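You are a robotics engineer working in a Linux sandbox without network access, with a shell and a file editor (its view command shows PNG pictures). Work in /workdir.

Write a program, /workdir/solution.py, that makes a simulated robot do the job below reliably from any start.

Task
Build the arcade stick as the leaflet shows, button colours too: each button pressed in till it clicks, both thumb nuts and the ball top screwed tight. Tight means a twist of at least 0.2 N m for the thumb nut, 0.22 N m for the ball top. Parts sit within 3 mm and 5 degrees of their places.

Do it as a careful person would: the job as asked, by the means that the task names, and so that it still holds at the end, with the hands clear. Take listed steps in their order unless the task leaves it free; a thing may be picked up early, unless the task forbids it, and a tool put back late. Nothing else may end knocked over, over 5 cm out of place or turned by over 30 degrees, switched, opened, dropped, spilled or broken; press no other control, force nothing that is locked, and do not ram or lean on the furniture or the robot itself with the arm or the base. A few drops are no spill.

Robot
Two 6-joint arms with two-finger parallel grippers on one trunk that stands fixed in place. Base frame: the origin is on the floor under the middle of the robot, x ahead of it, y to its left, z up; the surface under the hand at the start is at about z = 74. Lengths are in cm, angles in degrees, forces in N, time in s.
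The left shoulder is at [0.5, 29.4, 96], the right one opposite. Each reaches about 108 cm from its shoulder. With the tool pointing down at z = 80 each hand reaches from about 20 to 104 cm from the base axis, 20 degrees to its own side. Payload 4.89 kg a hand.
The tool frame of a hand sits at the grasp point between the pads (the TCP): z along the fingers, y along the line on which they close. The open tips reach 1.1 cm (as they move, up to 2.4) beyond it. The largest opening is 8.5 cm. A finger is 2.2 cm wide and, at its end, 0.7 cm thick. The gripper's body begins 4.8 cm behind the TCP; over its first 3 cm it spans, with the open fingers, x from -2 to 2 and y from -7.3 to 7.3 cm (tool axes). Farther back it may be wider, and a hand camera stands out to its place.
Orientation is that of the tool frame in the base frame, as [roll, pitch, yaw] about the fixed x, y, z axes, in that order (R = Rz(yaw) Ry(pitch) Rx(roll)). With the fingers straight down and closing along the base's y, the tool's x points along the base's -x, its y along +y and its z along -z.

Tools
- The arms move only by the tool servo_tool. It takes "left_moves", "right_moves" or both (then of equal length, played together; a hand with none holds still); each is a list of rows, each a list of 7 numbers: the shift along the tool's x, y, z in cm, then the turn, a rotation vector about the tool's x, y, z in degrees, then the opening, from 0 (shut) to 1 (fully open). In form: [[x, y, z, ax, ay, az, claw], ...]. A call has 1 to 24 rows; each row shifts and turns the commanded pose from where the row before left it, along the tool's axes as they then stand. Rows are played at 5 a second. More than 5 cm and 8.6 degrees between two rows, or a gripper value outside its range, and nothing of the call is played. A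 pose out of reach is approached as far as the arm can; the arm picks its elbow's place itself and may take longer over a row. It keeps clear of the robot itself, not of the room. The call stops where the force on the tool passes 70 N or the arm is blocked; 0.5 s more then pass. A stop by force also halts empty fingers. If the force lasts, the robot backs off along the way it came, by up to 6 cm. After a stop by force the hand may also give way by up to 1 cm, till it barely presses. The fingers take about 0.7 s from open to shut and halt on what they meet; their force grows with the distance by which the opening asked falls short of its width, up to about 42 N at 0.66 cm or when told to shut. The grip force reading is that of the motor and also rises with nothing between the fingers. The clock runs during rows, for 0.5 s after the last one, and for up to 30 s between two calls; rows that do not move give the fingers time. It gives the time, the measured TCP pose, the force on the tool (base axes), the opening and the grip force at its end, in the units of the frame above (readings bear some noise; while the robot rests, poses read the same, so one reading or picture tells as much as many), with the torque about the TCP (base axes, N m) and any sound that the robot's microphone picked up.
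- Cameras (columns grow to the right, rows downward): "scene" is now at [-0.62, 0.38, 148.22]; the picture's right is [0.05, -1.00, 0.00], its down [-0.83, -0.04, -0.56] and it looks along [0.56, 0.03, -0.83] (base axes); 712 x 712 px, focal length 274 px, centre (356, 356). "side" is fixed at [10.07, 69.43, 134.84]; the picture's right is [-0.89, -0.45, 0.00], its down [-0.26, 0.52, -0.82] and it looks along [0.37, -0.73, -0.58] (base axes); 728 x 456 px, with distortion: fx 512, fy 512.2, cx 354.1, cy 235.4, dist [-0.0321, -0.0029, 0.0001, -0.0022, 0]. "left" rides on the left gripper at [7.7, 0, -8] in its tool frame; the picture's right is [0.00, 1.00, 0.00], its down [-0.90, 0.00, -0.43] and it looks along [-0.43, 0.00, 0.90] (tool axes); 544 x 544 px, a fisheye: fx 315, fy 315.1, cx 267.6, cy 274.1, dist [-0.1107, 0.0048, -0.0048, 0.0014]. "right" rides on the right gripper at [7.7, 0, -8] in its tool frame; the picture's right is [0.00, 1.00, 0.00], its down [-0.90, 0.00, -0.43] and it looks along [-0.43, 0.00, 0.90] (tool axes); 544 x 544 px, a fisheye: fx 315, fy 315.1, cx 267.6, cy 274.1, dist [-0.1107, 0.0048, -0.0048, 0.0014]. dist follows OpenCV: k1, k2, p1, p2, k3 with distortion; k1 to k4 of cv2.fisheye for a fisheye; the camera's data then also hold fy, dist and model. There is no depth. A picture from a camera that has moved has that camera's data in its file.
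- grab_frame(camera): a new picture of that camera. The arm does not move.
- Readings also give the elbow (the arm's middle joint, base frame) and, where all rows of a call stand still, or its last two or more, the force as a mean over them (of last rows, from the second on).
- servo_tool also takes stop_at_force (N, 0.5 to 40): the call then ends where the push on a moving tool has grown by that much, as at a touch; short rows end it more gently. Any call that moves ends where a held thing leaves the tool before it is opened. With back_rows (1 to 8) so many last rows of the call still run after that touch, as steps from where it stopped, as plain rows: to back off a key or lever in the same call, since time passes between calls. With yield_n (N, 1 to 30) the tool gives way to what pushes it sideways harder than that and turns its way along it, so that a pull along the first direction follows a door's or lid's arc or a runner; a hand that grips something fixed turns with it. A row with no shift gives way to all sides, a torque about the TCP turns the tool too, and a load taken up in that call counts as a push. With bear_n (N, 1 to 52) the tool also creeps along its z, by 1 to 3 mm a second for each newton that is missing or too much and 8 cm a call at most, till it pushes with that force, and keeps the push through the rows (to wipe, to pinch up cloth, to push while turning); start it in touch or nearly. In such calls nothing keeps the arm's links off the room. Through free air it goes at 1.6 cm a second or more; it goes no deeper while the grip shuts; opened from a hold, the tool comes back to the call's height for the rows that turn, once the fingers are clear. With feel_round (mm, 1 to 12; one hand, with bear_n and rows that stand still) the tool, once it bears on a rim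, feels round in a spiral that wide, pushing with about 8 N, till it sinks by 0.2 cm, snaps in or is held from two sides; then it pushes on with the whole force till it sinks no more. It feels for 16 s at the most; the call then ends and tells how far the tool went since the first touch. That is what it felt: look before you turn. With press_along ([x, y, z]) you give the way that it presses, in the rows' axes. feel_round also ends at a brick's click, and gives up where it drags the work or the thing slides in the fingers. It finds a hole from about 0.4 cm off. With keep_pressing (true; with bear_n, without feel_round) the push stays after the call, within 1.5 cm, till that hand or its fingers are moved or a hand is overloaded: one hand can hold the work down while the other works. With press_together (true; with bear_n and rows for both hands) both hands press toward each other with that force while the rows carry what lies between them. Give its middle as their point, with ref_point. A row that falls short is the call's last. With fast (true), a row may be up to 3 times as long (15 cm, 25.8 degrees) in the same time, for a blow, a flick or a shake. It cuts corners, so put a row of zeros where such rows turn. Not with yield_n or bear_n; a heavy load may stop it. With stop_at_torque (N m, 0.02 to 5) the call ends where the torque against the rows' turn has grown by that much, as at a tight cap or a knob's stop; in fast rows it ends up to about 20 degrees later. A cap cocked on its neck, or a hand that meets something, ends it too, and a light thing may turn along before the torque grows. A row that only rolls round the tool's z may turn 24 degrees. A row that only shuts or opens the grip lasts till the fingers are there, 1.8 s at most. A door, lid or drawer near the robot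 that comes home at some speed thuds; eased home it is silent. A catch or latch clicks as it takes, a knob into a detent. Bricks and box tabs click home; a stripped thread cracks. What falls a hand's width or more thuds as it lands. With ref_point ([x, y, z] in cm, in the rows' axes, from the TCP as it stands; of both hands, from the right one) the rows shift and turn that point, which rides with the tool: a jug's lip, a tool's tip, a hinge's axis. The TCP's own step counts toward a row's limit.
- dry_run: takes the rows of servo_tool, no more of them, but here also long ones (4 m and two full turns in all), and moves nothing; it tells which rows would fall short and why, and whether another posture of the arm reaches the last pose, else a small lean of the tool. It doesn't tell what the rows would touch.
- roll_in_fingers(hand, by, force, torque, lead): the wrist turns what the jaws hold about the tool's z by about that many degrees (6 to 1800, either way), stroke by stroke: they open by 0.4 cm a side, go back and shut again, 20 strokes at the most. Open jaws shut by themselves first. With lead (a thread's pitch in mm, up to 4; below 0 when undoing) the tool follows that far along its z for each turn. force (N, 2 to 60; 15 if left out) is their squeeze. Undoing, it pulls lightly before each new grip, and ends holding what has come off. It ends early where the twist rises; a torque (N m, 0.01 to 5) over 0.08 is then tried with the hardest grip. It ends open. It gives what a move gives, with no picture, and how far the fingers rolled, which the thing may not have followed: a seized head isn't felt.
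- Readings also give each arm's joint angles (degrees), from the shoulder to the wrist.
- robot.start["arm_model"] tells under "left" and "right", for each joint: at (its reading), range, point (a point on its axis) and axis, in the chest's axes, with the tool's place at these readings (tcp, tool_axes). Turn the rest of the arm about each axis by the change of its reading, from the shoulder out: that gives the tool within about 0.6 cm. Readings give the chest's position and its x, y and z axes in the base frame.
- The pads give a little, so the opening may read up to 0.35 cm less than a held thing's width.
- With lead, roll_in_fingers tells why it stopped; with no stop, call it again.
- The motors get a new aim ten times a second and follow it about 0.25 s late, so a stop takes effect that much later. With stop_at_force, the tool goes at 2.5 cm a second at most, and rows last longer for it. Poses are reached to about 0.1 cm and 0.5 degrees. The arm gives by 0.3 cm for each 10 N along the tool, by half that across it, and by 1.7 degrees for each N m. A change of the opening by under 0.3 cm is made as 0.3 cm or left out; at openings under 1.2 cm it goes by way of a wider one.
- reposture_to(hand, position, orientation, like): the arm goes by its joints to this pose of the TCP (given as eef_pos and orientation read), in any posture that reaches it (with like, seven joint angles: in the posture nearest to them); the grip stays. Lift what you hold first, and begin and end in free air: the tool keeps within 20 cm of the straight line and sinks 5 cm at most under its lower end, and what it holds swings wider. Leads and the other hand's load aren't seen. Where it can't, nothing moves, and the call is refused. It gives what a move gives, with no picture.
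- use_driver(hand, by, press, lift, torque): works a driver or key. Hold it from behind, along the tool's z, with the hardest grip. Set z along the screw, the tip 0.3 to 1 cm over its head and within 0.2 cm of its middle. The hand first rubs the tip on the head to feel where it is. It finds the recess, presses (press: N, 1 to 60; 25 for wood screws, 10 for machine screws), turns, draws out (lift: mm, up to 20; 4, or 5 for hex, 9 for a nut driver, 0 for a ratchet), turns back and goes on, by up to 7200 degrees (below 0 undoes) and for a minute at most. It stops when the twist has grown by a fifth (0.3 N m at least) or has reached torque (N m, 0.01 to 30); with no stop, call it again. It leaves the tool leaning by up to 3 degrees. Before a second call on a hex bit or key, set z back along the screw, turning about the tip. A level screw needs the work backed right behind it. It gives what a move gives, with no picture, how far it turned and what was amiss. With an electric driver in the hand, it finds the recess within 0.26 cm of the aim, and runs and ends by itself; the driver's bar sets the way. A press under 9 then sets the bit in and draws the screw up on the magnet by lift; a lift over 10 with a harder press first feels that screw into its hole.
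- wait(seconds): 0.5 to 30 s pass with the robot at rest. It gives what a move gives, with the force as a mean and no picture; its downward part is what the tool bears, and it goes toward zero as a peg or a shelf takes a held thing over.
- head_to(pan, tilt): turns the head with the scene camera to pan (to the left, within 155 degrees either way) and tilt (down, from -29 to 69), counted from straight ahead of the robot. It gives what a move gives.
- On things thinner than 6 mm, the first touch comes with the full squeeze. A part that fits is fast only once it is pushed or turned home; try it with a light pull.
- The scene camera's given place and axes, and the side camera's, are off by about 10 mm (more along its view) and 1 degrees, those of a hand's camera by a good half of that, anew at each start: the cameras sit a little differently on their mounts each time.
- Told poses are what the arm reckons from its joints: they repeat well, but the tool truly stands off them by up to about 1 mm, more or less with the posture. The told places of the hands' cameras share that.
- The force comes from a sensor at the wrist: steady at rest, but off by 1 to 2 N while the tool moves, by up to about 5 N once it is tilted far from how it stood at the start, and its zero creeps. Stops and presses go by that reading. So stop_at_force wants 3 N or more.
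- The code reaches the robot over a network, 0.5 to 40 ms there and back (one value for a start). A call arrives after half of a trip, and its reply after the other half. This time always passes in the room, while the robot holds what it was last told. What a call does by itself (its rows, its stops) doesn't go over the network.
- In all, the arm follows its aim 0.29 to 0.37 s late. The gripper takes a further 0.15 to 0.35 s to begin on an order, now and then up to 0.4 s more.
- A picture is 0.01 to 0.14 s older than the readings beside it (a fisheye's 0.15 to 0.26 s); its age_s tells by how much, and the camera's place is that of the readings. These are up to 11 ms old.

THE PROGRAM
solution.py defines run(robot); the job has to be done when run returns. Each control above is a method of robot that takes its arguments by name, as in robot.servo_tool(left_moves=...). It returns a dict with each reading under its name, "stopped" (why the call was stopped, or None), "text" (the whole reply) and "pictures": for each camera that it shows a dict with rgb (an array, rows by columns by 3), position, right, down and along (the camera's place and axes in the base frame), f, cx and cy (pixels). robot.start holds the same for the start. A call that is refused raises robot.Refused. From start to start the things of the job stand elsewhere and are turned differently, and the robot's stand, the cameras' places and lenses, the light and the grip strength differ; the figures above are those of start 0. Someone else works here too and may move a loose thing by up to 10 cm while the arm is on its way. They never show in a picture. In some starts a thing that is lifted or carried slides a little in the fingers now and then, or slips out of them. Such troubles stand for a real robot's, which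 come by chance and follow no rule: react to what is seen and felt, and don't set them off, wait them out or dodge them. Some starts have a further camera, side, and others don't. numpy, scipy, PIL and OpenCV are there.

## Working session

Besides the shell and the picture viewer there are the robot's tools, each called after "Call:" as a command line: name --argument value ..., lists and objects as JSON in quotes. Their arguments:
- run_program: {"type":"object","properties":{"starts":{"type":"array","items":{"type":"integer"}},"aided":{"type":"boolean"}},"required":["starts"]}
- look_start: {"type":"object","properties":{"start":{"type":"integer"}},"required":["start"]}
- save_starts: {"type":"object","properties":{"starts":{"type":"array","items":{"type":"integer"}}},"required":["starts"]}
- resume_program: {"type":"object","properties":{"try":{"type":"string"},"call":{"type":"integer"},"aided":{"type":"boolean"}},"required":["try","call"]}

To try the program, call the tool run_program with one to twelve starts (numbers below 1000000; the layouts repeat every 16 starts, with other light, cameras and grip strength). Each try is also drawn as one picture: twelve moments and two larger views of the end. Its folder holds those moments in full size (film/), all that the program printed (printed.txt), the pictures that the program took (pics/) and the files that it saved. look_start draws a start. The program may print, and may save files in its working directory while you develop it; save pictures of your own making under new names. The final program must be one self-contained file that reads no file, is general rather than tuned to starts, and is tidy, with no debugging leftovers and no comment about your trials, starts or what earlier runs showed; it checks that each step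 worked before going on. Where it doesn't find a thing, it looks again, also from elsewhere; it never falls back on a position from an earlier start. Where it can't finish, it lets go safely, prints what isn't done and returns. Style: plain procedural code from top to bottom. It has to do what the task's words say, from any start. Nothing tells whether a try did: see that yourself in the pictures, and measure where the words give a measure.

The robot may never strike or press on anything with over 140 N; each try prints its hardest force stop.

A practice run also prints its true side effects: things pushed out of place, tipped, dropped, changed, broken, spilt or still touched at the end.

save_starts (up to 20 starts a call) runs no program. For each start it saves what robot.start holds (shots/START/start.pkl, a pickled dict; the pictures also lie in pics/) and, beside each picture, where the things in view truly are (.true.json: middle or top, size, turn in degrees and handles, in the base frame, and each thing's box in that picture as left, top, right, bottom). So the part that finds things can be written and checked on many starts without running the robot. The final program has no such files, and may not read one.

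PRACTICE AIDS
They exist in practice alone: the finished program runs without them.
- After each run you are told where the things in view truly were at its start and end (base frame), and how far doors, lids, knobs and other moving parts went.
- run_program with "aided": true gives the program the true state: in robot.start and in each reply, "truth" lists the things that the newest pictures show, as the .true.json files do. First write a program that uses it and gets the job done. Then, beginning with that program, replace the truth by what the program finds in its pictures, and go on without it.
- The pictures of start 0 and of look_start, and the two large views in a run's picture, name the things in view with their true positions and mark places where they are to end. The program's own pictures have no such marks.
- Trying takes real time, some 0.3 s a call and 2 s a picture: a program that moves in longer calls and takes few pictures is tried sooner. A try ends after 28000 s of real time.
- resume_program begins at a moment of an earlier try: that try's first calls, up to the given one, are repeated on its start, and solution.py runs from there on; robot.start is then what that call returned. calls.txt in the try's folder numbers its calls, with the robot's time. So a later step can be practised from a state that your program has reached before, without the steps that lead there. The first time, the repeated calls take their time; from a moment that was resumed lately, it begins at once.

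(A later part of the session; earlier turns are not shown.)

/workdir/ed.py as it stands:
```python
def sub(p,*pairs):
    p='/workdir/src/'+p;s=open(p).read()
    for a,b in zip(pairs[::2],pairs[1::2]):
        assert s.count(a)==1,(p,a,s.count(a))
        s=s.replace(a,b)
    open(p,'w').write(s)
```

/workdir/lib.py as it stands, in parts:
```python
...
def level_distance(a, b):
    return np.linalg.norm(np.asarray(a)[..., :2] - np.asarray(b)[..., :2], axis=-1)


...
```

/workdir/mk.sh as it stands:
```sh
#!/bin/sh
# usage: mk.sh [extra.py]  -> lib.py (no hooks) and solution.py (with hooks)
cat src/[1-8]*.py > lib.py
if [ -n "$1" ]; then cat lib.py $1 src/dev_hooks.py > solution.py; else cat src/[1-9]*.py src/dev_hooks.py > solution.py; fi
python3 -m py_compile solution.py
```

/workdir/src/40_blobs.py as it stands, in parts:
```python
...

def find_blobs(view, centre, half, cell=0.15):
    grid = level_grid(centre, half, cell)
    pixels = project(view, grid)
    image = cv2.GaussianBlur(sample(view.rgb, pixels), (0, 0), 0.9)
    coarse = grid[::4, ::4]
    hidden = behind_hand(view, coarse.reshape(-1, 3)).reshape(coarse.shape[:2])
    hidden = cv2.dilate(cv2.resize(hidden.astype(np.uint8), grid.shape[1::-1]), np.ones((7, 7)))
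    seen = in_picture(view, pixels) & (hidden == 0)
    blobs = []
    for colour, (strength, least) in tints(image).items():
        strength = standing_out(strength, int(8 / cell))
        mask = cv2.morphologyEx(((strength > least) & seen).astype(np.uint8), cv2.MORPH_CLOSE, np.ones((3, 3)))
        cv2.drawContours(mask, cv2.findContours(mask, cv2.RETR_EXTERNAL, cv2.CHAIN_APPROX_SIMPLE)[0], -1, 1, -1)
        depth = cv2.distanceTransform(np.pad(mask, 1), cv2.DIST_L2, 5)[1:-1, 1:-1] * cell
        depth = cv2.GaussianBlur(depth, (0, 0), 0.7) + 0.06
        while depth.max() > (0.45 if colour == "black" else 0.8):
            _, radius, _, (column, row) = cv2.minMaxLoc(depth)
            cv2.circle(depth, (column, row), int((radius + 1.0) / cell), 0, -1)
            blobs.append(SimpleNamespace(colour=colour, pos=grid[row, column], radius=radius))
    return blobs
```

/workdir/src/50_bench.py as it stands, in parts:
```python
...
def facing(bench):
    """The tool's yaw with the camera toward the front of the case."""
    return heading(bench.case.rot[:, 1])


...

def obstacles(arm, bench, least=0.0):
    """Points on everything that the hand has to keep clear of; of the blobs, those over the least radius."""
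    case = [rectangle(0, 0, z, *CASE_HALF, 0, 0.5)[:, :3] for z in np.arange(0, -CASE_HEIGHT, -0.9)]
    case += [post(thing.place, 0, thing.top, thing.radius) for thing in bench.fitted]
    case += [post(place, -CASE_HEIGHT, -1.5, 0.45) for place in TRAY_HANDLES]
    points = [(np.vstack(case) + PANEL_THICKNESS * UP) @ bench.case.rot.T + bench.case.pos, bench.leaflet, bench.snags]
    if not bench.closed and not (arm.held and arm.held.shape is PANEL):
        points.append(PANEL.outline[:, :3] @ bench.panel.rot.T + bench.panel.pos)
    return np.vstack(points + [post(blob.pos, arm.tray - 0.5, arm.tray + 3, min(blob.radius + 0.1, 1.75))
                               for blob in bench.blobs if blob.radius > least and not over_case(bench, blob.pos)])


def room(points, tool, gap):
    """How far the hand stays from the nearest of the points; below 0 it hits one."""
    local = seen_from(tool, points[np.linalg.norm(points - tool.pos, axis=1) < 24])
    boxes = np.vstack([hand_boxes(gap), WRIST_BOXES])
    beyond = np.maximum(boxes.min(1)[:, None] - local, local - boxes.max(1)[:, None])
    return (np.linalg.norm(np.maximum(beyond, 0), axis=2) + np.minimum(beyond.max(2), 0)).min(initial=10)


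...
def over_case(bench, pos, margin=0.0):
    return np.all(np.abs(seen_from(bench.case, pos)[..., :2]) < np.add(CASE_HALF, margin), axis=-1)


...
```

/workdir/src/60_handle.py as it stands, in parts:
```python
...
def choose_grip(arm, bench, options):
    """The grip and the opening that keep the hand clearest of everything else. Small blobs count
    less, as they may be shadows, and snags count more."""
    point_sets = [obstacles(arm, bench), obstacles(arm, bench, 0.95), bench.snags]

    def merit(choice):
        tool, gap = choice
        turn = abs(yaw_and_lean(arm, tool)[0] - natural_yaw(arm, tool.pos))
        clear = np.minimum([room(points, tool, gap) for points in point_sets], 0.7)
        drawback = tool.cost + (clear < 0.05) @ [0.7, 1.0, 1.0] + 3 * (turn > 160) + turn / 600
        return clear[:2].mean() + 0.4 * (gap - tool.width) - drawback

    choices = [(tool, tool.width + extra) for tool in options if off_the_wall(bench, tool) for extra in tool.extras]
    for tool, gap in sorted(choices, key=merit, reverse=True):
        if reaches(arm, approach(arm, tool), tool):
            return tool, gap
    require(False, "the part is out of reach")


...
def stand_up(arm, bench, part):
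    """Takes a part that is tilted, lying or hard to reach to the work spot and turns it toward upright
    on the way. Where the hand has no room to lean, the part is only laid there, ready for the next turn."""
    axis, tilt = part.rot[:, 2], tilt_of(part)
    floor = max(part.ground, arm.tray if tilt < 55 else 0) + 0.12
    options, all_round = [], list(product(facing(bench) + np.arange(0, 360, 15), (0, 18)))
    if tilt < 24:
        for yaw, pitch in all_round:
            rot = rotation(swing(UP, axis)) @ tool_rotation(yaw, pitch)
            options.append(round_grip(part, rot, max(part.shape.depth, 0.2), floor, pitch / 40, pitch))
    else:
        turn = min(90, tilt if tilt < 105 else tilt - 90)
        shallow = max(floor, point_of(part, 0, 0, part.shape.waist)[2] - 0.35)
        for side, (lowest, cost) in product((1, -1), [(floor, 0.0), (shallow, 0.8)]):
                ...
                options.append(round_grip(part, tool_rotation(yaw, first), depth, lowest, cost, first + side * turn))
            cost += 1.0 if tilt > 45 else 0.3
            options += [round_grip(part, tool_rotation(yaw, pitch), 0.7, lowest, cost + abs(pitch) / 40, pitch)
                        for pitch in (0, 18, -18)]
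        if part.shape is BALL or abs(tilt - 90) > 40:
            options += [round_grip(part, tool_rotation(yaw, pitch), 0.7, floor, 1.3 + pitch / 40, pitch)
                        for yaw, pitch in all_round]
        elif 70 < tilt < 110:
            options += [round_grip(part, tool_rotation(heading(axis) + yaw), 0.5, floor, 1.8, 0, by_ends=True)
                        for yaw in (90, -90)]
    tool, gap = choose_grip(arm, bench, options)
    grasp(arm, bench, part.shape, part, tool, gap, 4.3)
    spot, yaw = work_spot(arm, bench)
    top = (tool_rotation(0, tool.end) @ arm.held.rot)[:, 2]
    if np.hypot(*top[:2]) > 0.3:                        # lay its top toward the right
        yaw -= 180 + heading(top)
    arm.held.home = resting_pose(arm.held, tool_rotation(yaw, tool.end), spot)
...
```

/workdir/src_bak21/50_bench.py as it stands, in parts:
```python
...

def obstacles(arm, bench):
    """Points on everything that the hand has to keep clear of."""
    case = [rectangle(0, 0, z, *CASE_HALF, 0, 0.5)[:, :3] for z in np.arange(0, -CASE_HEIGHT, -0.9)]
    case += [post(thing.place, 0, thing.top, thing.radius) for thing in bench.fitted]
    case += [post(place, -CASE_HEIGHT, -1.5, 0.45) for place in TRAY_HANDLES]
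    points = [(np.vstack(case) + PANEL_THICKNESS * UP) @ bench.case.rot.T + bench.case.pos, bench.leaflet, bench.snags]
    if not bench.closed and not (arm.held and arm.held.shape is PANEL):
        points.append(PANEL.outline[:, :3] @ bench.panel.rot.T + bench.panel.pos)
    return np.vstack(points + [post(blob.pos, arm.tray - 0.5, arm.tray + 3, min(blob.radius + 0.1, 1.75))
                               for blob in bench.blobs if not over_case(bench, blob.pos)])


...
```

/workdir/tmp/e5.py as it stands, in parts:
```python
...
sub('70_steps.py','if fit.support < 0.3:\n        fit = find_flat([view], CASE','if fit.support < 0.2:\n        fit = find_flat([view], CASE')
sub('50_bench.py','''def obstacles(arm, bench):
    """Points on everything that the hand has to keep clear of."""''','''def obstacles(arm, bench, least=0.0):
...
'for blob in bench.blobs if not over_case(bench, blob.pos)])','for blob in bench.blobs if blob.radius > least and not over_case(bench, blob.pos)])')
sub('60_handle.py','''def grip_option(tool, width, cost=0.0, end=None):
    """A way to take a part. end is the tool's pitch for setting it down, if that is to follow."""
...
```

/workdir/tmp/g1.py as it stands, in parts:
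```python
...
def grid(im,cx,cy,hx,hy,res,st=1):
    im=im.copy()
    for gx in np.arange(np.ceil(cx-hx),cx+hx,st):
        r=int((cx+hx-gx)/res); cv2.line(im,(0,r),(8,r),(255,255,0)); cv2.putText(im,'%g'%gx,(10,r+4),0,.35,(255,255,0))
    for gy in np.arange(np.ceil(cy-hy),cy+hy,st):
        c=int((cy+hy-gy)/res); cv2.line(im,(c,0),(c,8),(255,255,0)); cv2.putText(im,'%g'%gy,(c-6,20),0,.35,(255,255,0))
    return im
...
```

```bash
cd /workdir; cat src/70_steps.py src/90_run.py src/dev_hooks.py
```

```text
# ---------------------------------------------------------------- the steps of the leaflet

def note_fitted(bench, place, radius, top):
    bench.fitted.append(SimpleNamespace(place=place, radius=radius, top=top))


def get_bearings(arm, bench):
    """Finds the panel and the case, and calibrates the hand's camera on the panel."""
    places = [(52, 26), (52, 4), (52, -8), (68, 16), (38, 16)]
    bench.panel = calibrate(arm, find_in_view(arm, PANEL, places, HIGH, 0))
    arm.tray = bench.panel.pos[2] - PANEL_ON_RAILS
    case = find_in_view(arm, CASE, places[1:] + places[:1], HIGH, 0)
    case = find_in_view(arm, CASE, [case.pos], CRUISE + 7, heading(case.rot[:, 1]))
    bench.case = level_pose(case, arm.tray + CASE_HEIGHT)


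def see_case(bench, view):
    """The case as this view shows it. The search is short, as the rim's inner edge looks like its outer one."""
    covered = [(LEVER_PLACE, 4)]                        # the lever unit hides its frame
    fit = fit_flat([view], CASE, bench.case, [0.08, 0.08, 0.03, 0, 0, 0.1], (3, 2, 2), covered)
    if fit.support < 0.2:
        fit = find_flat([view], CASE, bench.case, 11, range(-30, 31, 3), covered)
        require(fit, "the case is not where it was")
        bench.case = level_pose(fit, bench.case.pos[2])
    return level_pose(fit, bench.case.pos[2])


def fit_held(view, edges_of, expected, pivot, turns, contrast):
    """The pose of a held part: as expected, slid down in the fingers or swung round the line between
    them, which lies pivot over its frame."""
    fits = [fit_edges([view], edges_of, at_height(expected, expected.pos[2] - slide), [0.05, 0.05, 0.2, *turns],
                      (6, 4, 3, 2, 2), contrast) for slide in (0.3, 0.6, 0.9, 1.2)]
    fits = [fit for fit in fits if expected.pos[2] - fit.pos[2] > 0.2]
    fits.append(fit_edges([view], edges_of, expected, [0.2, 0.2, 0.08, *turns], (9, 6, 4, 3, 2, 2), contrast))
    for angle in (-42, -28, -14, 14, 28, 42):
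        turn = rotation(angle * view.tool.rot[:, 1])
        start = pose(expected.pos + pivot * (UP - turn[:, 2]), turn @ expected.rot)
        fits.append(fit_edges([view], edges_of, start, [0.2, 0.2, 0.1, 6, 6, turns[2]], (6, 4, 3, 2, 2), contrast))
    return max(fits, key=lambda fit: fit.support - 0.1 * (tilt_of(fit) > 5))


def see_held_flat(arm, view):
    """Measures how the flat part sits in the fingers."""
    shape, expected = arm.held.shape, compose(view.tool, arm.held)
    if shape is PANEL:
        fit = find_flat([view], PANEL, expected, 1.5, range(-10, 11, 2))
    else:
        fit = fit_held(view, flat_edges(shape), expected, 0, [1.5, 1.5, 1], 8)
    require(fit and fit.support > 0.5 and tilt_of(fit) < 12, f"the {shape.name} has shifted in the fingers")
    grip = compose(inverse(view.tool), fit)
    arm.held.pos, arm.held.rot = grip.pos, grip.rot


def mount_in_case(arm, bench, shape):
    """Step 2: the lever unit into its frame, or the board onto its pins."""
    place, seat = (LEVER_PLACE, -0.88) if shape is LEVER else (BOARD_PLACE, -3.33)
    fetch_flat(arm, bench, shape, (place[0] - 1.5, -16))
    case = bench.case
    turn = heading(case.rot.T @ tool_rotation(facing(bench)) @ arm.held.rot[:, 0])

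    def seated(lift):
        return compose(case, pose([*place, seat + lift], spin(90 * round(turn / 90) if shape is LEVER else 0)))

    carry(arm, bench, held_over(arm, seated(2.2)))
    for lift in (2.2, 1.4):
        view = look(arm)
        case = see_case(bench, view)
        see_held_flat(arm, view)
        move(arm, held_over(arm, seated(lift - 0.2)))
    insert(arm, seated(-0.3).pos[2], seated(0.25).pos[2], 8, 2.5)
    press(arm, 10)
    release(arm, arm.held.width + 1.0)
    move(arm, at_height(arm.aim, arm.tray + CRUISE + 0.5), gap=FULL_GAP)
    view = look(arm)
    case = see_case(bench, view)
    fit = fit_flat([view], shape, seated(0), [0.3, 0.3, 0.2, 2, 2, 2])
    require(fit.support > 0.6 and np.abs(fit.pos - seated(0).pos).max() < 0.3, f"the {shape.name} is not seated")
    if shape is LEVER:
        note_fitted(bench, LEVER_PLACE, 0.7, 3.7)


def mount_panel(arm, bench):
    """Step 3. The fingers go into two of its holes and pinch what lies between them."""
    grips = [pose([2, y, 1.15], tool_rotation(turn)) for y in (0.7, -3.2) for turn in (100.4, -79.6)]
    case, panel = bench.case, find_fallen(arm, bench, PANEL)

    def seated(lift):
        return at_height(case, case.pos[2] + PANEL_THICKNESS + lift)

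    def drawback(grip):
        tools = [compose(frame, grip) for frame in (panel or bench.panel, case)]
        turn = max(abs(yaw_and_lean(arm, tool)[0] - natural_yaw(arm, tool.pos)) for tool in tools)
        return room(bench.snags, tools[0], 7.0) < 0, abs(grip.pos[1]), turn

    def require_down(frame):
        off = frame.pos[2] - seated(0).pos[2]
        require(abs(off) < 0.25 and tilt_of(frame) < 1.2, "the top panel is not down on the case")

    grip = min(grips, key=drawback)
    if not panel or level_distance(panel.pos, case.pos) > 20:
        travel(arm, compose(seated(6), grip), arm.tray + CRUISE, gap=FULL_GAP)
        case = see_case(bench, look(arm))
    if not panel:
        tool = compose(bench.panel, grip)
        places = [tool.pos] + [point_of(bench.case, x, y) for x, y in LEFT_PLACES]
        panel = bench.panel = find_in_view(arm, PANEL, places, CRUISE, heading(-tool.rot[:, 0]))
    grasp(arm, bench, PANEL, panel, grip_option(compose(panel, grip), 4.85), 7.0, 2.2)
    arm.held.home = held_over(arm, bench.panel)
    move(arm, at_height(arm.aim, arm.aim.pos[2] + 3), step=1.5)
    see_held_flat(arm, look(arm))
    carry(arm, bench, held_over(arm, seated(5)))
    for lift in (2.4, 1.9):
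        see_held_flat(arm, look(arm))
        move(arm, held_over(arm, seated(lift)), step=1.5)
    insert(arm, seated(-0.3).pos[2], seated(0.25).pos[2], 8, 2)
    press(arm, 8)
    see_held_flat(arm, look(arm))
    panel = compose(tool_pose(arm), arm.held)
    require_down(panel)
    note_let_go(arm)
    set_gap(arm, 7.0)
    move(arm, compose(panel, grip))                     # each finger to the middle of its hole
    release(arm, 7.0)
    move(arm, arm.aim, gap=FULL_GAP)
    panel = fit_flat([look(arm)], PANEL, panel, [0.6, 0.6, 0.6, 2, 2, 3])
    require(panel.support > PANEL.least, "the top panel has come up with the fingers")
    require_down(panel)
    bench.panel, bench.closed = level_pose(panel, panel.pos[2]), True


def take_over(arm, bench):
    """The second arm calibrates its camera on the closed case and surveys the loose parts."""
    travel(arm, pose(bench.panel.pos + 14 * UP, tool_rotation(facing(bench))), arm.tray + HIGH, gap=FULL_GAP)
    panel = calibrate(arm, bench.panel)
    require(tilt_of(panel) < 1.2, "the top panel is not level")
    arm.tray = panel.pos[2] - PANEL_THICKNESS - CASE_HEIGHT
    set_panel(bench, panel)
    survey(arm, bench, SURVEYS[0])


def set_panel(bench, fit):
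    bench.panel = level_pose(fit, fit.pos[2])
    bench.case = level_pose(fit, fit.pos[2] - PANEL_THICKNESS)


def see_panel(arm, bench, views):
    covered = [(thing.place, thing.radius + 0.1) for thing in bench.fitted]
    start = level_pose(bench.panel, arm.tray + CASE_HEIGHT + PANEL_THICKNESS)
    fit = fit_flat(views, PANEL, start, [0.3, 0.3, 0.08, 0.2, 0.2, 1], covered=covered)
    if fit.support < 0.5:
        fit = find_flat(views, PANEL, start, 11, range(-30, 31, 3), covered)
    require(fit, "the case is not where it was")
    set_panel(bench, fit)


def see_on_panel(arm, bench, shape, place, height):
    """Looks at an upright part that should have its middle this high over a place of the panel."""
    views = look_closely(arm, bench, point_of(bench.panel, *place))
    see_panel(arm, bench, views)
    fit = fit_edges(views, round_edges(shape), pose(point_of(bench.panel, *place, height), np.eye(3)),
                    [0.2, 0.2, 0.02 if shape is SHAFT else 0.2, 0, 0, 0], (5, 4, 3, 2, 2), 6)
    fit.pos = seen_from(bench.panel, fit.pos)
    return fit


def line_up(arm, bench, place, height):
    """Brings the held round part exactly over a place of the panel, its middle at this height.
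    One picture shows both, so the errors of the arm and of the camera cancel."""
    held, rot = arm.held, tool_rotation(facing(bench), arm.held.pitch)
    carry(arm, bench, pose(point_of(bench.panel, *place, height + 0.8) - rot @ held.pos, rot))
    view = look(arm)
    see_panel(arm, bench, [view])
    expected = pose(compose(view.tool, held).pos, np.eye(3))
    fit = fit_held(view, round_edges(held.shape), expected, held.shape.waist, [4, 4, 0], 5)
    if fit.support > 0.42:
        held.pos = seen_from(view.tool, fit.pos)
        if tilt_of(fit) > (6 if fit.support > 0.5 else 12) and held.shape is not BALL:
            held.rot = view.tool.rot.T @ fit.rot
            set_home_upright(arm, bench)
            require(False, f"the {held.shape.name} sits askew in the fingers")
    move(arm, pose(point_of(bench.panel, *place, height) - arm.aim.rot @ held.pos, arm.aim.rot))


def grip_again(arm, shape, height):
    """Shuts the fingers where the part was left, as for a middle this high; turning makes them creep up it.
    Returns whether it is between them."""
    width = 2 * shape.radius
    tool = pose([*arm.hint[:2], height + tip_reach(width) - shape.depth], tool_rotation(yaw_and_lean(arm, arm.aim)[0]))
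    move(arm, at_height(tool, max(tool.pos[2], arm.aim.pos[2])), gap=width + 1.4)
    if feel_down(arm, tool.pos[2], 5, 0.4) < tool.pos[2] + 0.35 and abs(set_gap(arm, 0) - width) < 0.4:
        return True
    release(arm, width + 1.4)
    return False


def screw_on(arm, bench, shape, colour, place, caught, home, torque):
    """Sets a threaded part on its stud and turns it tight. caught and home are the heights of its
    middle over the panel when it sits on the stud's tip and when it is screwed down."""
    level = bench.panel.pos[2]
    left_on_stud = arm.hint is not None and level_distance(arm.hint, point_of(bench.panel, *place)) < 0.6
    if not (left_on_stud and grip_again(arm, shape, level + home)):
        fetch_round(arm, bench, shape, colour)
        line_up(arm, bench, place, caught + 0.9)
        insert(arm, level + caught - 0.4, level + caught + 0.2, 6, 2)
        press(arm, 6)
        note_let_go(arm)
    for _ in range(5):
        arm.reply = arm.robot.roll_in_fingers(hand=arm.side, by=1800, force=15, torque=torque, lead=1.0)
        arm.aim = tool_pose(arm)
        arm.claw = reading(arm, "finger_gap") / FULL_GAP
        if "stopped:" in arm.reply["text"]:
            break
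        require(grip_again(arm, shape, level + home), f"the {shape.name} has left its stud")
    tight = "torque asked for" in arm.reply["text"]
    release(arm, 2 * shape.radius + 1.2)
    require(tight, f"the {shape.name} did not get tight")
    move(arm, pose(arm.aim.pos, tool_rotation(facing(bench))))
    top = point_of(bench.panel, *place, home + shape.profile[-1, 0])
    off = touch_height(arm, top, 1.0) - top[2]
    move(arm, at_height(arm.aim, arm.aim.pos[2] + 3))
    require(abs(off) < 0.25, f"the {shape.name} is not screwed home")
    note_fitted(bench, place, shape.radius, home + shape.profile[-1, 0])


def mount_nut(arm, bench, stud):
    """Step 4."""
    screw_on(arm, bench, NUT, "yellow", stud, caught=1.3, home=0.7, torque=0.28)


def press_button(arm, bench, place, forces=(14, 28, 40)):
    """Presses on the button in this hole till it clicks. Returns whether there is one, down on the panel."""
    top = point_of(bench.panel, *place, BUTTON_TOP)
    above = pose(top + (tip_reach(0) + 3.2) * UP, tool_rotation(facing(bench)))
    travel(arm, above, above.pos[2])
    off = touch_height(arm, top, 3.0) - top[2]
    for force in forces if -0.3 < off < 1.0 else ():
        off = press(arm, force) - tip_reach(0) - top[2]
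        if "snap" in arm.reply["text"] or "click" in arm.reply["text"]:
            break
    move(arm, at_height(arm.aim, above.pos[2]))
    return abs(off) < 0.2


def press_all_buttons(arm, bench):
    """Makes sure that the work on its neighbours has loosened no button."""
    for button in bench.fitted:
        if any(button.place == place for _, place in BUTTONS):
            require(press_button(arm, bench, button.place, [28]), "a button has come out")
    arm.popped = False


def mount_button(arm, bench, colour, place):
    """Steps 5 to 7: starts the button in its hole, lets it drop and presses it till it clicks."""
    shape = BIG_BUTTON if HOLE_RADIUS[colour] > 1.3 else SMALL_BUTTON
    left_on_panel = arm.hint is not None and over_case(bench, arm.hint)
    if not (left_on_panel and press_button(arm, bench, place)):
        fetch_round(arm, bench, shape, colour)
        line_up(arm, bench, place, shape.half + 0.9)
        insert(arm, bench.panel.pos[2] + shape.half - 0.6, bench.panel.pos[2] + shape.half - 0.4, 3, 3, touch=8)
        note_let_go(arm)
        set_gap(arm, 2 * shape.radius + 0.8)
        require(press_button(arm, bench, place), "the button did not click in")
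    if arm.popped:
        press_all_buttons(arm, bench)
    note_fitted(bench, place, shape.radius, BUTTON_TOP)


def is_on_shaft(arm, bench, shape, height):
    fit = see_on_panel(arm, bench, shape, bench.shaft, height)
    return fit.support > 0.42 and abs(fit.pos[2] - height) < 0.25


def mount_sleeve(arm, bench):
    """Step 8. A sleeve that has left the fingers may have fallen into place."""
    if arm.hint is None or not is_on_shaft(arm, bench, SLEEVE, 1.1):
        shaft = see_on_panel(arm, bench, SHAFT, bench.shaft, 1.85)
        if shaft.support > SHAFT.least:
            bench.shaft = shaft.pos[:2]
        fetch_round(arm, bench, SLEEVE, "black")
        line_up(arm, bench, bench.shaft, 5.7)
        insert(arm, bench.panel.pos[2] + 1.1, bench.panel.pos[2] + 3.0, 6, 2)
        release(arm, 2.6)
        require(is_on_shaft(arm, bench, SLEEVE, 1.1), "the sleeve is not down on the shaft")


def mount_washer(arm, bench):
    """Step 9, likewise."""
    if arm.hint is None or not is_on_shaft(arm, bench, WASHER, 0.1):
        sleeve = see_on_panel(arm, bench, SLEEVE, bench.shaft, 1.1)
        fetch_round(arm, bench, WASHER, "black")
        line_up(arm, bench, sleeve.pos[:2] if sleeve.support > 0.35 else bench.shaft, 4.3)
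        insert(arm, bench.panel.pos[2] + 0.65, bench.panel.pos[2] + 1.8, 4, 1.5)
        release(arm, 4.9)
        require(is_on_shaft(arm, bench, WASHER, 0.1), "the washer is not down on the panel")
    note_fitted(bench, LEVER_PLACE, WASHER.radius, 0.2)


def mount_ball(arm, bench):
    """Step 10."""
    screw_on(arm, bench, BALL, "red", bench.shaft, caught=5.0, home=4.3, torque=0.3)


def park(arm, bench):
    place = point_of(bench.case, -46 if arm.side == "left" else 30, -8, HIGH - CASE_HEIGHT)
    travel(arm, pose(place, tool_rotation(facing(bench))), place[2], gap=FULL_GAP)


def recover(arm, bench):
    """Puts back what the hand holds, as a last resort right below, and lifts the open hand."""
    for attempt in range(4):
        try:
            if arm.held and attempt < 2:
                put_down(arm, bench)
                return
            if arm.held:
                feel_down(arm, arm.tray + 1.5, 4, 0.4)
            if arm.held or arm.aim.pos[2] < arm.tray + CRUISE - 0.5:
                release(arm, min(FULL_GAP, max(arm.claw * FULL_GAP, reading(arm, "finger_gap") + 0.7)))
            return
        except (RuntimeError, ValueError, arm.robot.Refused) as trouble:
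            print(f"While clearing the hand: {trouble}")


def run(robot):
    left, right, bench = new_arm(robot, "left"), new_arm(robot, "right"), new_bench()
    steps = [("find the case and the top panel", left, get_bearings, ()),
             ("lever unit", left, mount_in_case, (LEVER,)),
             ("encoder board", left, mount_in_case, (BOARD,)),
             ("top panel", left, mount_panel, ()),
             ("clear the way", left, park, ()),
             ("find the small parts", right, take_over, ())]
    steps += [("thumb nut", right, mount_nut, (stud,)) for stud in STUDS]
    steps += [(f"{colour} button", right, mount_button, (colour, place)) for colour, place in BUTTONS]
    steps += [("check the buttons", right, press_all_buttons, ()),
              ("shaft sleeve", right, mount_sleeve, ()),
              ("dust washer", right, mount_washer, ()),
              ("ball top", right, mount_ball, ()),
              ("clear the way", right, park, ())]
    for number, (name, arm, step, details) in enumerate(steps):
        arm.hint = None
        for _ in range(8):
            try:
                step(arm, bench, *details)
                break
            except (RuntimeError, ValueError, robot.Refused) as trouble:
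                print(f"{name}: {trouble}")
                recover(arm, bench)
        else:
            print("Not done:", ", ".join(later[0] for later in steps[number:]))
            return
    print("The arcade stick is built.")


# ================================================================ development hooks
import json as _json, sys as _sys, time as _time, pickle as _pickle
cv2.setNumThreads(1)
_STD=('eef_pos','orientation','contact_force','torque','finger_gap','finger_force','joint angles','elbow','chest','head pan','joints allow','mean force')
_LOG=[]; _N={'call':0,'pic':0,'t':0,'truth':{}, 't0':_time.time()}
def dlog(*a):
    if not _LOG: _LOG.append(open('log.txt','a'))
    _print(*a,file=_LOG[0],flush=True)
def fp(p):
    if p is None: return 'None'
    s='%s rv%s'%(np.round(p.pos,2).tolist(),np.round(rotation_vector(p.rot),1).tolist())
    if hasattr(p,'support'): s+=' sup %.2f n%d'%(p.support,p.count)
    return s
def _stack():
    f=_sys._getframe(2);n=[]
    while f and f.f_code.co_name!='run':
        if f.f_code.co_name not in('play','<listcomp>','<genexpr>','wrapped','inner'): n.append(f.f_code.co_name)
        f=f.f_back
    return '<'.join(n[:3])
class _Proxy:
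    def __init__(s,robot): s._r=robot; s.start=robot.start; s.Refused=robot.Refused; _truth(robot.start)
    def __getattr__(s,name):
        fn=getattr(s._r,name)
        def wrapped(**k):
            _N['call']+=1
            try: r=fn(**k)
            except Exception as e:
                dlog('#%d'%_N['call'],name,'RAISED',repr(e)[:300]); raise
            _N['last']=r
            if name=='dry_run': ('short' in r['text'] or _N['call']<4) and dlog('#%d'%_N['call'],'dry',_stack(),r['text'][:130].replace('\n',' | ')); return r
            if name!='grab_frame':
                h=k.get('hand') or ('left' if 'left_moves' in k else 'right')
                extra=[l for l in r['text'].split('\n') if l.strip() and not l.startswith('t:') and not any(x in l.split(':')[0] for x in _STD)]
                ex=' | '.join(extra).replace('the force on the tool changed by as much as was asked; the commanded pose now lies on the row\'s line, as far along as the tool got','TOUCH')
                o={a:b for a,b in k.items() if not a.endswith('_moves') and a!='hand'}
                _N['t']=r['t']
                dlog('#%d %.0f/%.0f %s %s'%(_N['call'],r['t'],_time.time()-_N['t0'],h[0].upper(),_stack()),o or '',r[h+'_eef_pos'],r[h+'_orientation'],'F',r[h+'_contact_force'],'Tz',r[h+'_torque'][2],'g',r[h+'_finger_gap'],r[h+'_finger_force'],ex)
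            _truth(r)
            return r
        return wrapped
def _truth(r):
    new=[]
    for t in r.get('truth') or []:
        key=(t['name'],tuple(t['centre']),t['yaw'],t['tilt'])
        if key not in _N['truth']: _N['truth'][key]=1; new.append('%s %s y%.0f t%.0f'%(t['name'].replace(' arcade button',''),t['centre'],t['yaw'],t['tilt']))
    if new: dlog('      TRUTH','; '.join(new))
_look=look
def look(arm):
    v=_look(arm); _N['pic']+=1; v.id=_N['pic']
    d=dict(vars(v)); d['rgb']=None; d['mount']=arm.mount; d['side']=arm.side; d['tray']=arm.tray; d['truth']=_N['last'].get('truth'); d['where']=_stack()
    d={k:(vars(x) if isinstance(x,SimpleNamespace) else x) for k,x in d.items()}
    _pickle.dump(d,open('views.pk','ab'))
    dlog('#%d'%_N['call'],'    pic',v.id,d['where'])
    return v
def _logged(name,fmt,skip=()):
    fn=globals()[name]
    def inner(*a,**k):
        caller=_sys._getframe(1).f_code.co_name
        t=_time.process_time(); r=fn(*a,**k)
        if caller not in skip: dlog('        =',name,'<'+caller,fmt(r,a),'%.1fs'%(_time.process_time()-t))
        return r
    globals()[name]=inner
_logged('recognise',lambda r,a:'want %s near %s: '%(a[3],np.round(a[1][:2],1))+('None' if r is None else '%s %s %s tilt %.0f'%(r.colour,r.shape.name,fp(r),tilt_of(r))))
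_logged('find_flat',lambda r,a:a[1].name+' '+fp(r),('<listcomp>','find_fallen'))
_logged('find_fallen',lambda r,a:a[2].name+' '+fp(r))
_logged('fit_flat',lambda r,a:a[1].name+' '+fp(r)+' d%s'%np.round(r.pos-a[2].pos,2).tolist(),('<listcomp>','find_flat'))
_logged('fit_edges',lambda r,a:fp(r)+' d%s'%np.round(r.pos-a[2].pos,2).tolist(),('<listcomp>','fit_flat','fit_round','fit_held'))
_logged('fit_held',lambda r,a:fp(r)+' d%s'%np.round(r.pos-a[2].pos,2).tolist())
_logged('calibrate',lambda r,a:fp(r)+' mount %s'%np.round(a[0].mount,2).tolist())
_logged('choose_grip',lambda r,a:fp(r[0])+' gap %.1f room %.2f cost %.1f'%(r[1],room(obstacles(a[0],a[1]),*r),r[0].cost))
_logged('find_leaflet',lambda r,a:seen_from(a[1].case,r[[0,-1]]).round(1).tolist())
_logged('find_hole',lambda r,a:r)
_logged('work_spot',lambda r,a:r)
_logged('touch_height',lambda r,a:'%.2f off %.2f'%(r,r-a[1][2]))
_logged('insert',lambda r,a:'%.2f goal %.2f enough %.2f'%(r,a[1],a[2]))
def _snapped(name):
    fn=globals()[name]
    def inner(arm,bench,*a):
        _pickle.dump(dict(call=_N['call'],step=name,bench=bench,arm={k:v for k,v in vars(arm).items() if k not in('robot','reply')}),open('states.pk','ab'))
        dlog('#%d'%_N['call'],'STEP',name,[getattr(x,'name',x) for x in a[:3]])
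        return fn(arm,bench,*a)
    globals()[name]=inner
for _n in('mount_in_case','mount_panel','take_over','mount_nut','mount_ball','mount_button','mount_sleeve','mount_washer'): _snapped(_n)
_print=print
def print(*a):
    dlog('!!!!',*a); _print('[#%d]'%_N['call'],*a)
_run=run
def run(robot):
    try: _run(_Proxy(robot))
    except Exception as e:
        import traceback; dlog(traceback.format_exc()); print('CRASH',repr(e)[:200])
    print('cpu %.0f s, real %.0f s'%(_time.process_time(),_time.time()-_N['t0']))
```

```bash
cd /workdir; cat tmp/hem.py; echo -----; cat tmp/hem2.py; echo ----; cat tmp/chk.py; echo ---; cat tmp/mkinj.sh; echo ---; cat tmp/plan3.py; cat ed.py; cat lg.sh; ls runs | tail -5
```

```text
import pickle,sys
from lib import *
from devlib import *
run=sys.argv[1];call=int(sys.argv[2]);ids=list(map(int,sys.argv[3].split(',')));pos=np.array(eval(sys.argv[4]))
V=views(run);f=open(run+'/states.pk','rb');S=[]
while True:
    try:S.append(pickle.load(f))
    except EOFError:break
s=[x for x in S if x['call']<=call][-1];bench=s['bench'];arm=SimpleNamespace(**s['arm'])
forget_blobs(bench,pos,7.5)
for i in ids: note_blobs(arm,bench,ld(V[i]))
for b in bench.blobs:
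    if level_distance(b.pos,pos)<6: print(b.colour,b.pos[:2].round(1),round(b.radius,2),round(level_distance(b.pos,pos),1))
forget_blobs(bench,pos,1.8)
part=pose(pos,np.eye(3));part.shape=NUT;part.ground=arm.tray
P=obstacles(arm,bench,0.95)
print([(y,round(float(room(P,upright_grip(part,y),3.3)),2)) for y in range(0,360,20)])
P=obstacles(arm,bench)
r=[]
for pitch in (0,18,30):
  for gap in (3.3,4.0):
    c=[(round(float(room(P,round_grip(part,tool_rotation(y,pitch),.25,arm.tray+.12,0,0),gap)),2),y) for y in range(0,360,5)]
    print(pitch,gap,sorted(c)[::-1][:4])
-----
import pickle,sys,re
from lib import *
from devlib import *
for run,pat in [('037_start178','68.9'),('028_start130','68.8'),('028_start130','32.8'),('028_start136','58.1'),('029_start156','32.8')]:
    L=open('runs/'+run+'/log.txt').read().split('\n')
    k=[i for i,l in enumerate(L) if 'choose_grip <stand_up ['+pat in l][0]
    ids=[int(m.group(1)) for l in L[k-8:k] for m in [re.search(r'pic (\d+)',l)] if m][-2:]
    rec=[l for l in L[k-4:k] if 'recognise' in l][-1]; pos=np.array(eval(re.search(r': [a-z ]+(\[[^]]*\])',rec).group(1)))
    V=views('runs/'+run); s=pickle.load(open('runs/'+run+'/states.pk','rb'));print(run,rec.split(': ')[-1][:40],rec.split('tilt')[-1])
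    for i in ids:
        v=ld(V[i]); print('   ',[(b.colour,(b.pos-pos)[:2].round(1).tolist(),round(float(b.radius),1)) for b in find_blobs(v,np.array([*v.tool.pos[:2],v.tray+1.5]),21) if level_distance(b.pos,pos)<5])
----
import sys,glob,re
for d in sorted(glob.glob('runs/%s_start*'%sys.argv[1]),key=lambda s:int(s.split('start')[1])):
    t=open(d+'/printed.txt').read().strip().split('\n')
    print(d[5:],'|'.join(re.sub(r'^\[#(\d+)\] ',r'\1 ',l) for l in t)[:int(sys.argv[2]) if len(sys.argv)>2 else 600])
---
./mk.sh; python3 - <<'P'
s=open('solution.py').read()
a='''            print("Not done:", ", ".join(later[0] for later in steps[number:]))
            return
'''
assert a in s
s=s.replace(a,'''            print("Not done:", name)
            if number<6: return
''').replace("for _ in range(6):\n            try:","for _ in range(4):\n            try:")
open('solution.py','w').write(s)
P
cat tmp/inject.py $1 >> solution.py; python3 -m py_compile solution.py
---
def plan(rng):
    todo={'thumb nut':2,'small button':2,'button':4,'sleeve':1,'washer':1,'ball top':1}
    return todo,{'thumb nut':.5,'small button':.4,'button':.35,'sleeve':.7,'washer':.7,'ball top':.7}
def sub(p,*pairs):
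    p='/workdir/src/'+p;s=open(p).read()
    for a,b in zip(pairs[::2],pairs[1::2]):
        assert s.count(a)==1,(p,a,s.count(a))
        s=s.replace(a,b)
    open(p,'w').write(s)
#!/bin/sh
# lg.sh RUN START FROM TO [width]: log between two call numbers, compacted
awk -v a=$3 -v b=$4 '/^#/{n=substr($1,2)+0} n>=a&&n<=b' runs/$1_start$2/log.txt | grep -v "${NO:-TRUTH}" | sed -e 's/  */ /g' -e 's/, /,/g' -e "s/{'stop_at_force': \([0-9]*\)}/s\1/" -e 's/stopped in row \([0-9]*\) ([a-z]* hand): TOUCH/TOUCH\1/' -e 's/ Tz -\?0\.0[0-1]\? / /' -e 's/ 0\.[0-9]s$//' -e 's/\[-\?1\(80\.0\|79\.[5-9]\),-\?0\.[0-5],\(-\?[0-9]*\)\.[0-9]\]/y\2/' -e 's/F \[-\?[01]\.[0-9],-\?[01]\.[0-9],-\?[01]\.[0-9]\] //' -e 's/^\(#[0-9]*\) \([0-9]*\)\/[0-9]* /\1 \2 /' | cut -c1-${5:-260}
037_start181
037_start182
037_start184
037_start186
037_start188
```

```bash
cd /workdir; cp -r src src_bak22; cat > tmp/e1.py <<'E'
from ed import sub
sub('40_blobs.py',
'''def find_blobs(view, centre, half, cell=0.15):
''','''def find_blobs(view, centre, half, cell=0.15):
    """The patches round this centre. A small one at the rim of a large one is most likely its shadow."""
''',
'''            blobs.append(SimpleNamespace(colour=colour, pos=grid[row, column], radius=radius))
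''','''            blobs.append(SimpleNamespace(colour=colour, pos=grid[row, column], radius=radius))
    large = [blob for blob in blobs if blob.radius > 1]
    for blob in blobs:
        blob.shadow = blob.radius < 0.95 and any(level_distance(blob.pos, by.pos) < by.radius + 1.1 for by in large)
''')
sub('50_bench.py',
'''def obstacles(arm, bench, least=0.0):
    """Points on everything that the hand has to keep clear of; of the blobs, those over the least radius."""
''','''def obstacles(arm, bench):
    """Points on everything that the hand has to keep clear of."""
''',
'''if blob.radius > least and not over_case(bench, blob.pos)])''','''if not blob.shadow and not over_case(bench, blob.pos)])''')
sub('60_handle.py',
'''    """The grip and the opening that keep the hand clearest of everything else. Small blobs count
    less, as they may be shadows, and snags count more."""
    point_sets = [obstacles(arm, bench), obstacles(arm, bench, 0.95), bench.snags]
''','''    """The grip and the opening that keep the hand clearest of everything else, above all of snags."""
    points = obstacles(arm, bench)
''',
'''        clear = np.minimum([room(points, tool, gap) for points in point_sets], 0.7)
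        drawback = tool.cost + (clear < 0.05) @ [0.7, 1.0, 1.0] + 3 * (turn > 160) + turn / 600
        return clear[:2].mean() + 0.4 * (gap - tool.width) - drawback
''','''        clear = min(room(points, tool, gap), 0.7)
        drawback = tool.cost + 0.8 * (room(bench.snags, tool, gap) < 0.05) + 3 * (turn > 160) + turn / 600
        return clear + (0.4 * (gap - tool.width) if clear > 0.05 else -1.2) - drawback
''',
'''facing(bench) + np.arange(0, 360, 15), (0, 18)))''','''facing(bench) + np.arange(0, 360, 15), (0, 18, 30)))''',
'''floor, 1.8, 0, by_ends=True)''','''floor, 2.6, 0, by_ends=True)''')
E
./py tmp/e1.py; ./mk.sh; grep -n "choose_grip\|recognise\|!!!!" runs/037_start177/log.txt | grep -v dry | head -20 | cut -c1-230; grep -n "choose_grip <stand_up" runs/037_start178/log.txt | cut -c1-200; cat devlib.py | head -60
```

```text
79:        = choose_grip <fetch_flat [38.76, 13.29, 78.22] rv[103.3, 147.4, 0.0] gap 6.7 room 0.75 cost 0.0 0.2s
120:        = choose_grip <fetch_flat [35.1, 0.02, 77.01] rv[127.3, 127.3, 0.0] gap 5.0 room 0.07 cost 0.2 0.6s
259:        = recognise <find_round want yellow near [40.4 -5.9]: yellow thumb nut [40.56, -5.91, 75.32] rv[-0.0, 0.0, 0.0] sup 0.80 n152 tilt 0 2.3s
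260:        = choose_grip <fetch_round [40.56, -5.91, 77.51] rv[0.0, 180.0, 0.0] gap 4.0 room -0.43 cost 0.0 1.4s
264:!!!! thumb nut: a finger met something beside the thumb nut
273:        = recognise <find_round want yellow near [40.5 -6. ]: yellow thumb nut [40.57, -5.91, 75.29] rv[-0.0, 0.0, 0.0] sup 0.79 n151 tilt 0 2.6s
274:        = choose_grip <stand_up [40.57, -5.91, 77.51] rv[126.9, -127.6, -0.0] gap 4.0 room -0.56 cost 0.0 1.8s
277:!!!! thumb nut: a finger met something beside the thumb nut
285:        = recognise <find_round want yellow near [40.5 -6. ]: yellow thumb nut [40.55, -5.93, 75.29] rv[-0.0, 0.0, 0.0] sup 0.79 n150 tilt 0 2.3s
286:        = choose_grip <stand_up [40.55, -5.93, 77.51] rv[-0.5, -180.0, 0.0] gap 4.0 room -0.43 cost 0.0 2.4s
302:        = recognise <find_round want yellow near [33.5  4. ]: yellow thumb nut [33.62, 4.04, 75.25] rv[0.0, 0.0, 0.0] sup 0.85 n162 tilt 0 2.8s
303:        = choose_grip <fetch_round [33.62, 4.04, 77.51] rv[61.6, -169.1, -0.0] gap 4.0 room 2.62 cost 0.0 1.4s
345:        = recognise <find_round want yellow near [ 44.  -20.6]: yellow button [43.84, -20.65, 76.2] rv[-0.0, 0.0, 0.0] sup 0.66 n135 tilt 0 2.7s
350:        = recognise <find_round want yellow near [ 28.9 -17.2]: yellow thumb nut [29.05, -17.11, 75.3] rv[0.0, 0.0, 0.0] sup 0.80 n152 tilt 0 2.5s
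351:        = choose_grip <fetch_round [29.05, -17.11, 77.51] rv[31.3, -177.3, -0.0] gap 4.0 room 1.01 cost 0.0 2.0s
393:        = recognise <find_round want white near [29.  -3.7]: white small button [28.87, -3.79, 75.92] rv[-0.0, 0.0, 0.0] sup 0.72 n123 tilt 0 2.3s
394:        = choose_grip <fetch_round [28.87, -3.79, 78.4] rv[61.6, -169.1, -0.0] gap 4.2 room 1.83 cost 0.0 1.6s
419:        = recognise <find_round want black near [ 62.6 -26. ]: black small button [62.83, -25.86, 75.39] rv[-0.0, 0.0, -0.0] sup 0.48 n83 tilt 0 2.5s
420:        = choose_grip <fetch_round [62.83, -25.86, 77.8] rv[0.0, 180.0, 0.0] gap 4.2 room 2.13 cost 0.0 1.9s
446:        = recognise <find_round want white near [ 27.7 -22. ]: white small button [26.99, -22.06, 75.31] rv[-126.5, 1.2, 127.1] sup 0.64 n113 tilt 90 2.2s
325:        = choose_grip <stand_up [32.84, -6.38, 77.09] rv[68.6, -166.4, -0.0] gap 4.0 room 0.74 cost 1.7 3.0s
595:        = choose_grip <stand_up [41.96, -31.86, 77.75] rv[-65.7, 160.3, 22.2] gap 4.8 room 1.44 cost 0.0 1.0s
683:        = choose_grip <stand_up [68.94, -27.96, 77.54] rv[120.5, 133.7, 0.0] gap 4.2 room 0.95 cost 1.8 0.3s
import pickle,json,glob,os,numpy as np,cv2
from types import SimpleNamespace
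def views(d):
    metas=[(f,json.load(open(f))) for f in sorted(glob.glob(d+'/pics/*.json')) if 'true' not in f and not os.path.basename(f).startswith('000') and ('left' in f or 'right' in f)]
    out={};f=open(d+'/views.pk','rb');k=0
    while True:
        try: v=pickle.load(f)
        except EOFError: break
        for n in('told','tool'): v[n]=SimpleNamespace(**v[n])
        for j in range(k,len(metas)):
            if np.allclose(metas[j][1]['position'],v['told'].pos,atol=2e-3):
                v['file']=metas[j][0][:-4]+'png';k=j+1;break
        else: continue
        out[v['id']]=SimpleNamespace(**v)
    return out
def ld(v):
    if v.rgb is None: v.rgb=np.ascontiguousarray(cv2.imread(v.file)[...,::-1])
    return v
def save(n,im): cv2.imwrite(n,np.ascontiguousarray(im[...,::-1]) if im.ndim==3 else im)
def tile(ims,cols):
    ims=list(ims)
    while len(ims)%cols: ims.append(0*ims[0])
    return np.vstack([np.hstack(ims[i:i+cols]) for i in range(0,len(ims),cols)])
def label(im,t):
    im=np.ascontiguousarray(im);cv2.putText(im,str(t),(3,13),0,.45,(0,0,0),3);cv2.putText(im,str(t),(3,13),0,.45,(255,255,0));return im
def bright(im,g=.75): return (255*(im/255.)**g).astype(np.uint8)
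if __name__=='__main__':
    import sys
    V=views(sys.argv[1]);cols=int(sys.argv[2]);sc=float(sys.argv[3]);b=list(map(int,sys.argv[4].split(',')))
    save('tmp/a.png',tile([label(cv2.resize(bright(ld(V[int(i)]).rgb[::-1,::-1][b[1]:b[3],b[0]:b[2]]),None,fx=sc,fy=sc,interpolation=cv2.INTER_CUBIC),i) for i in sys.argv[5:]],cols))
```

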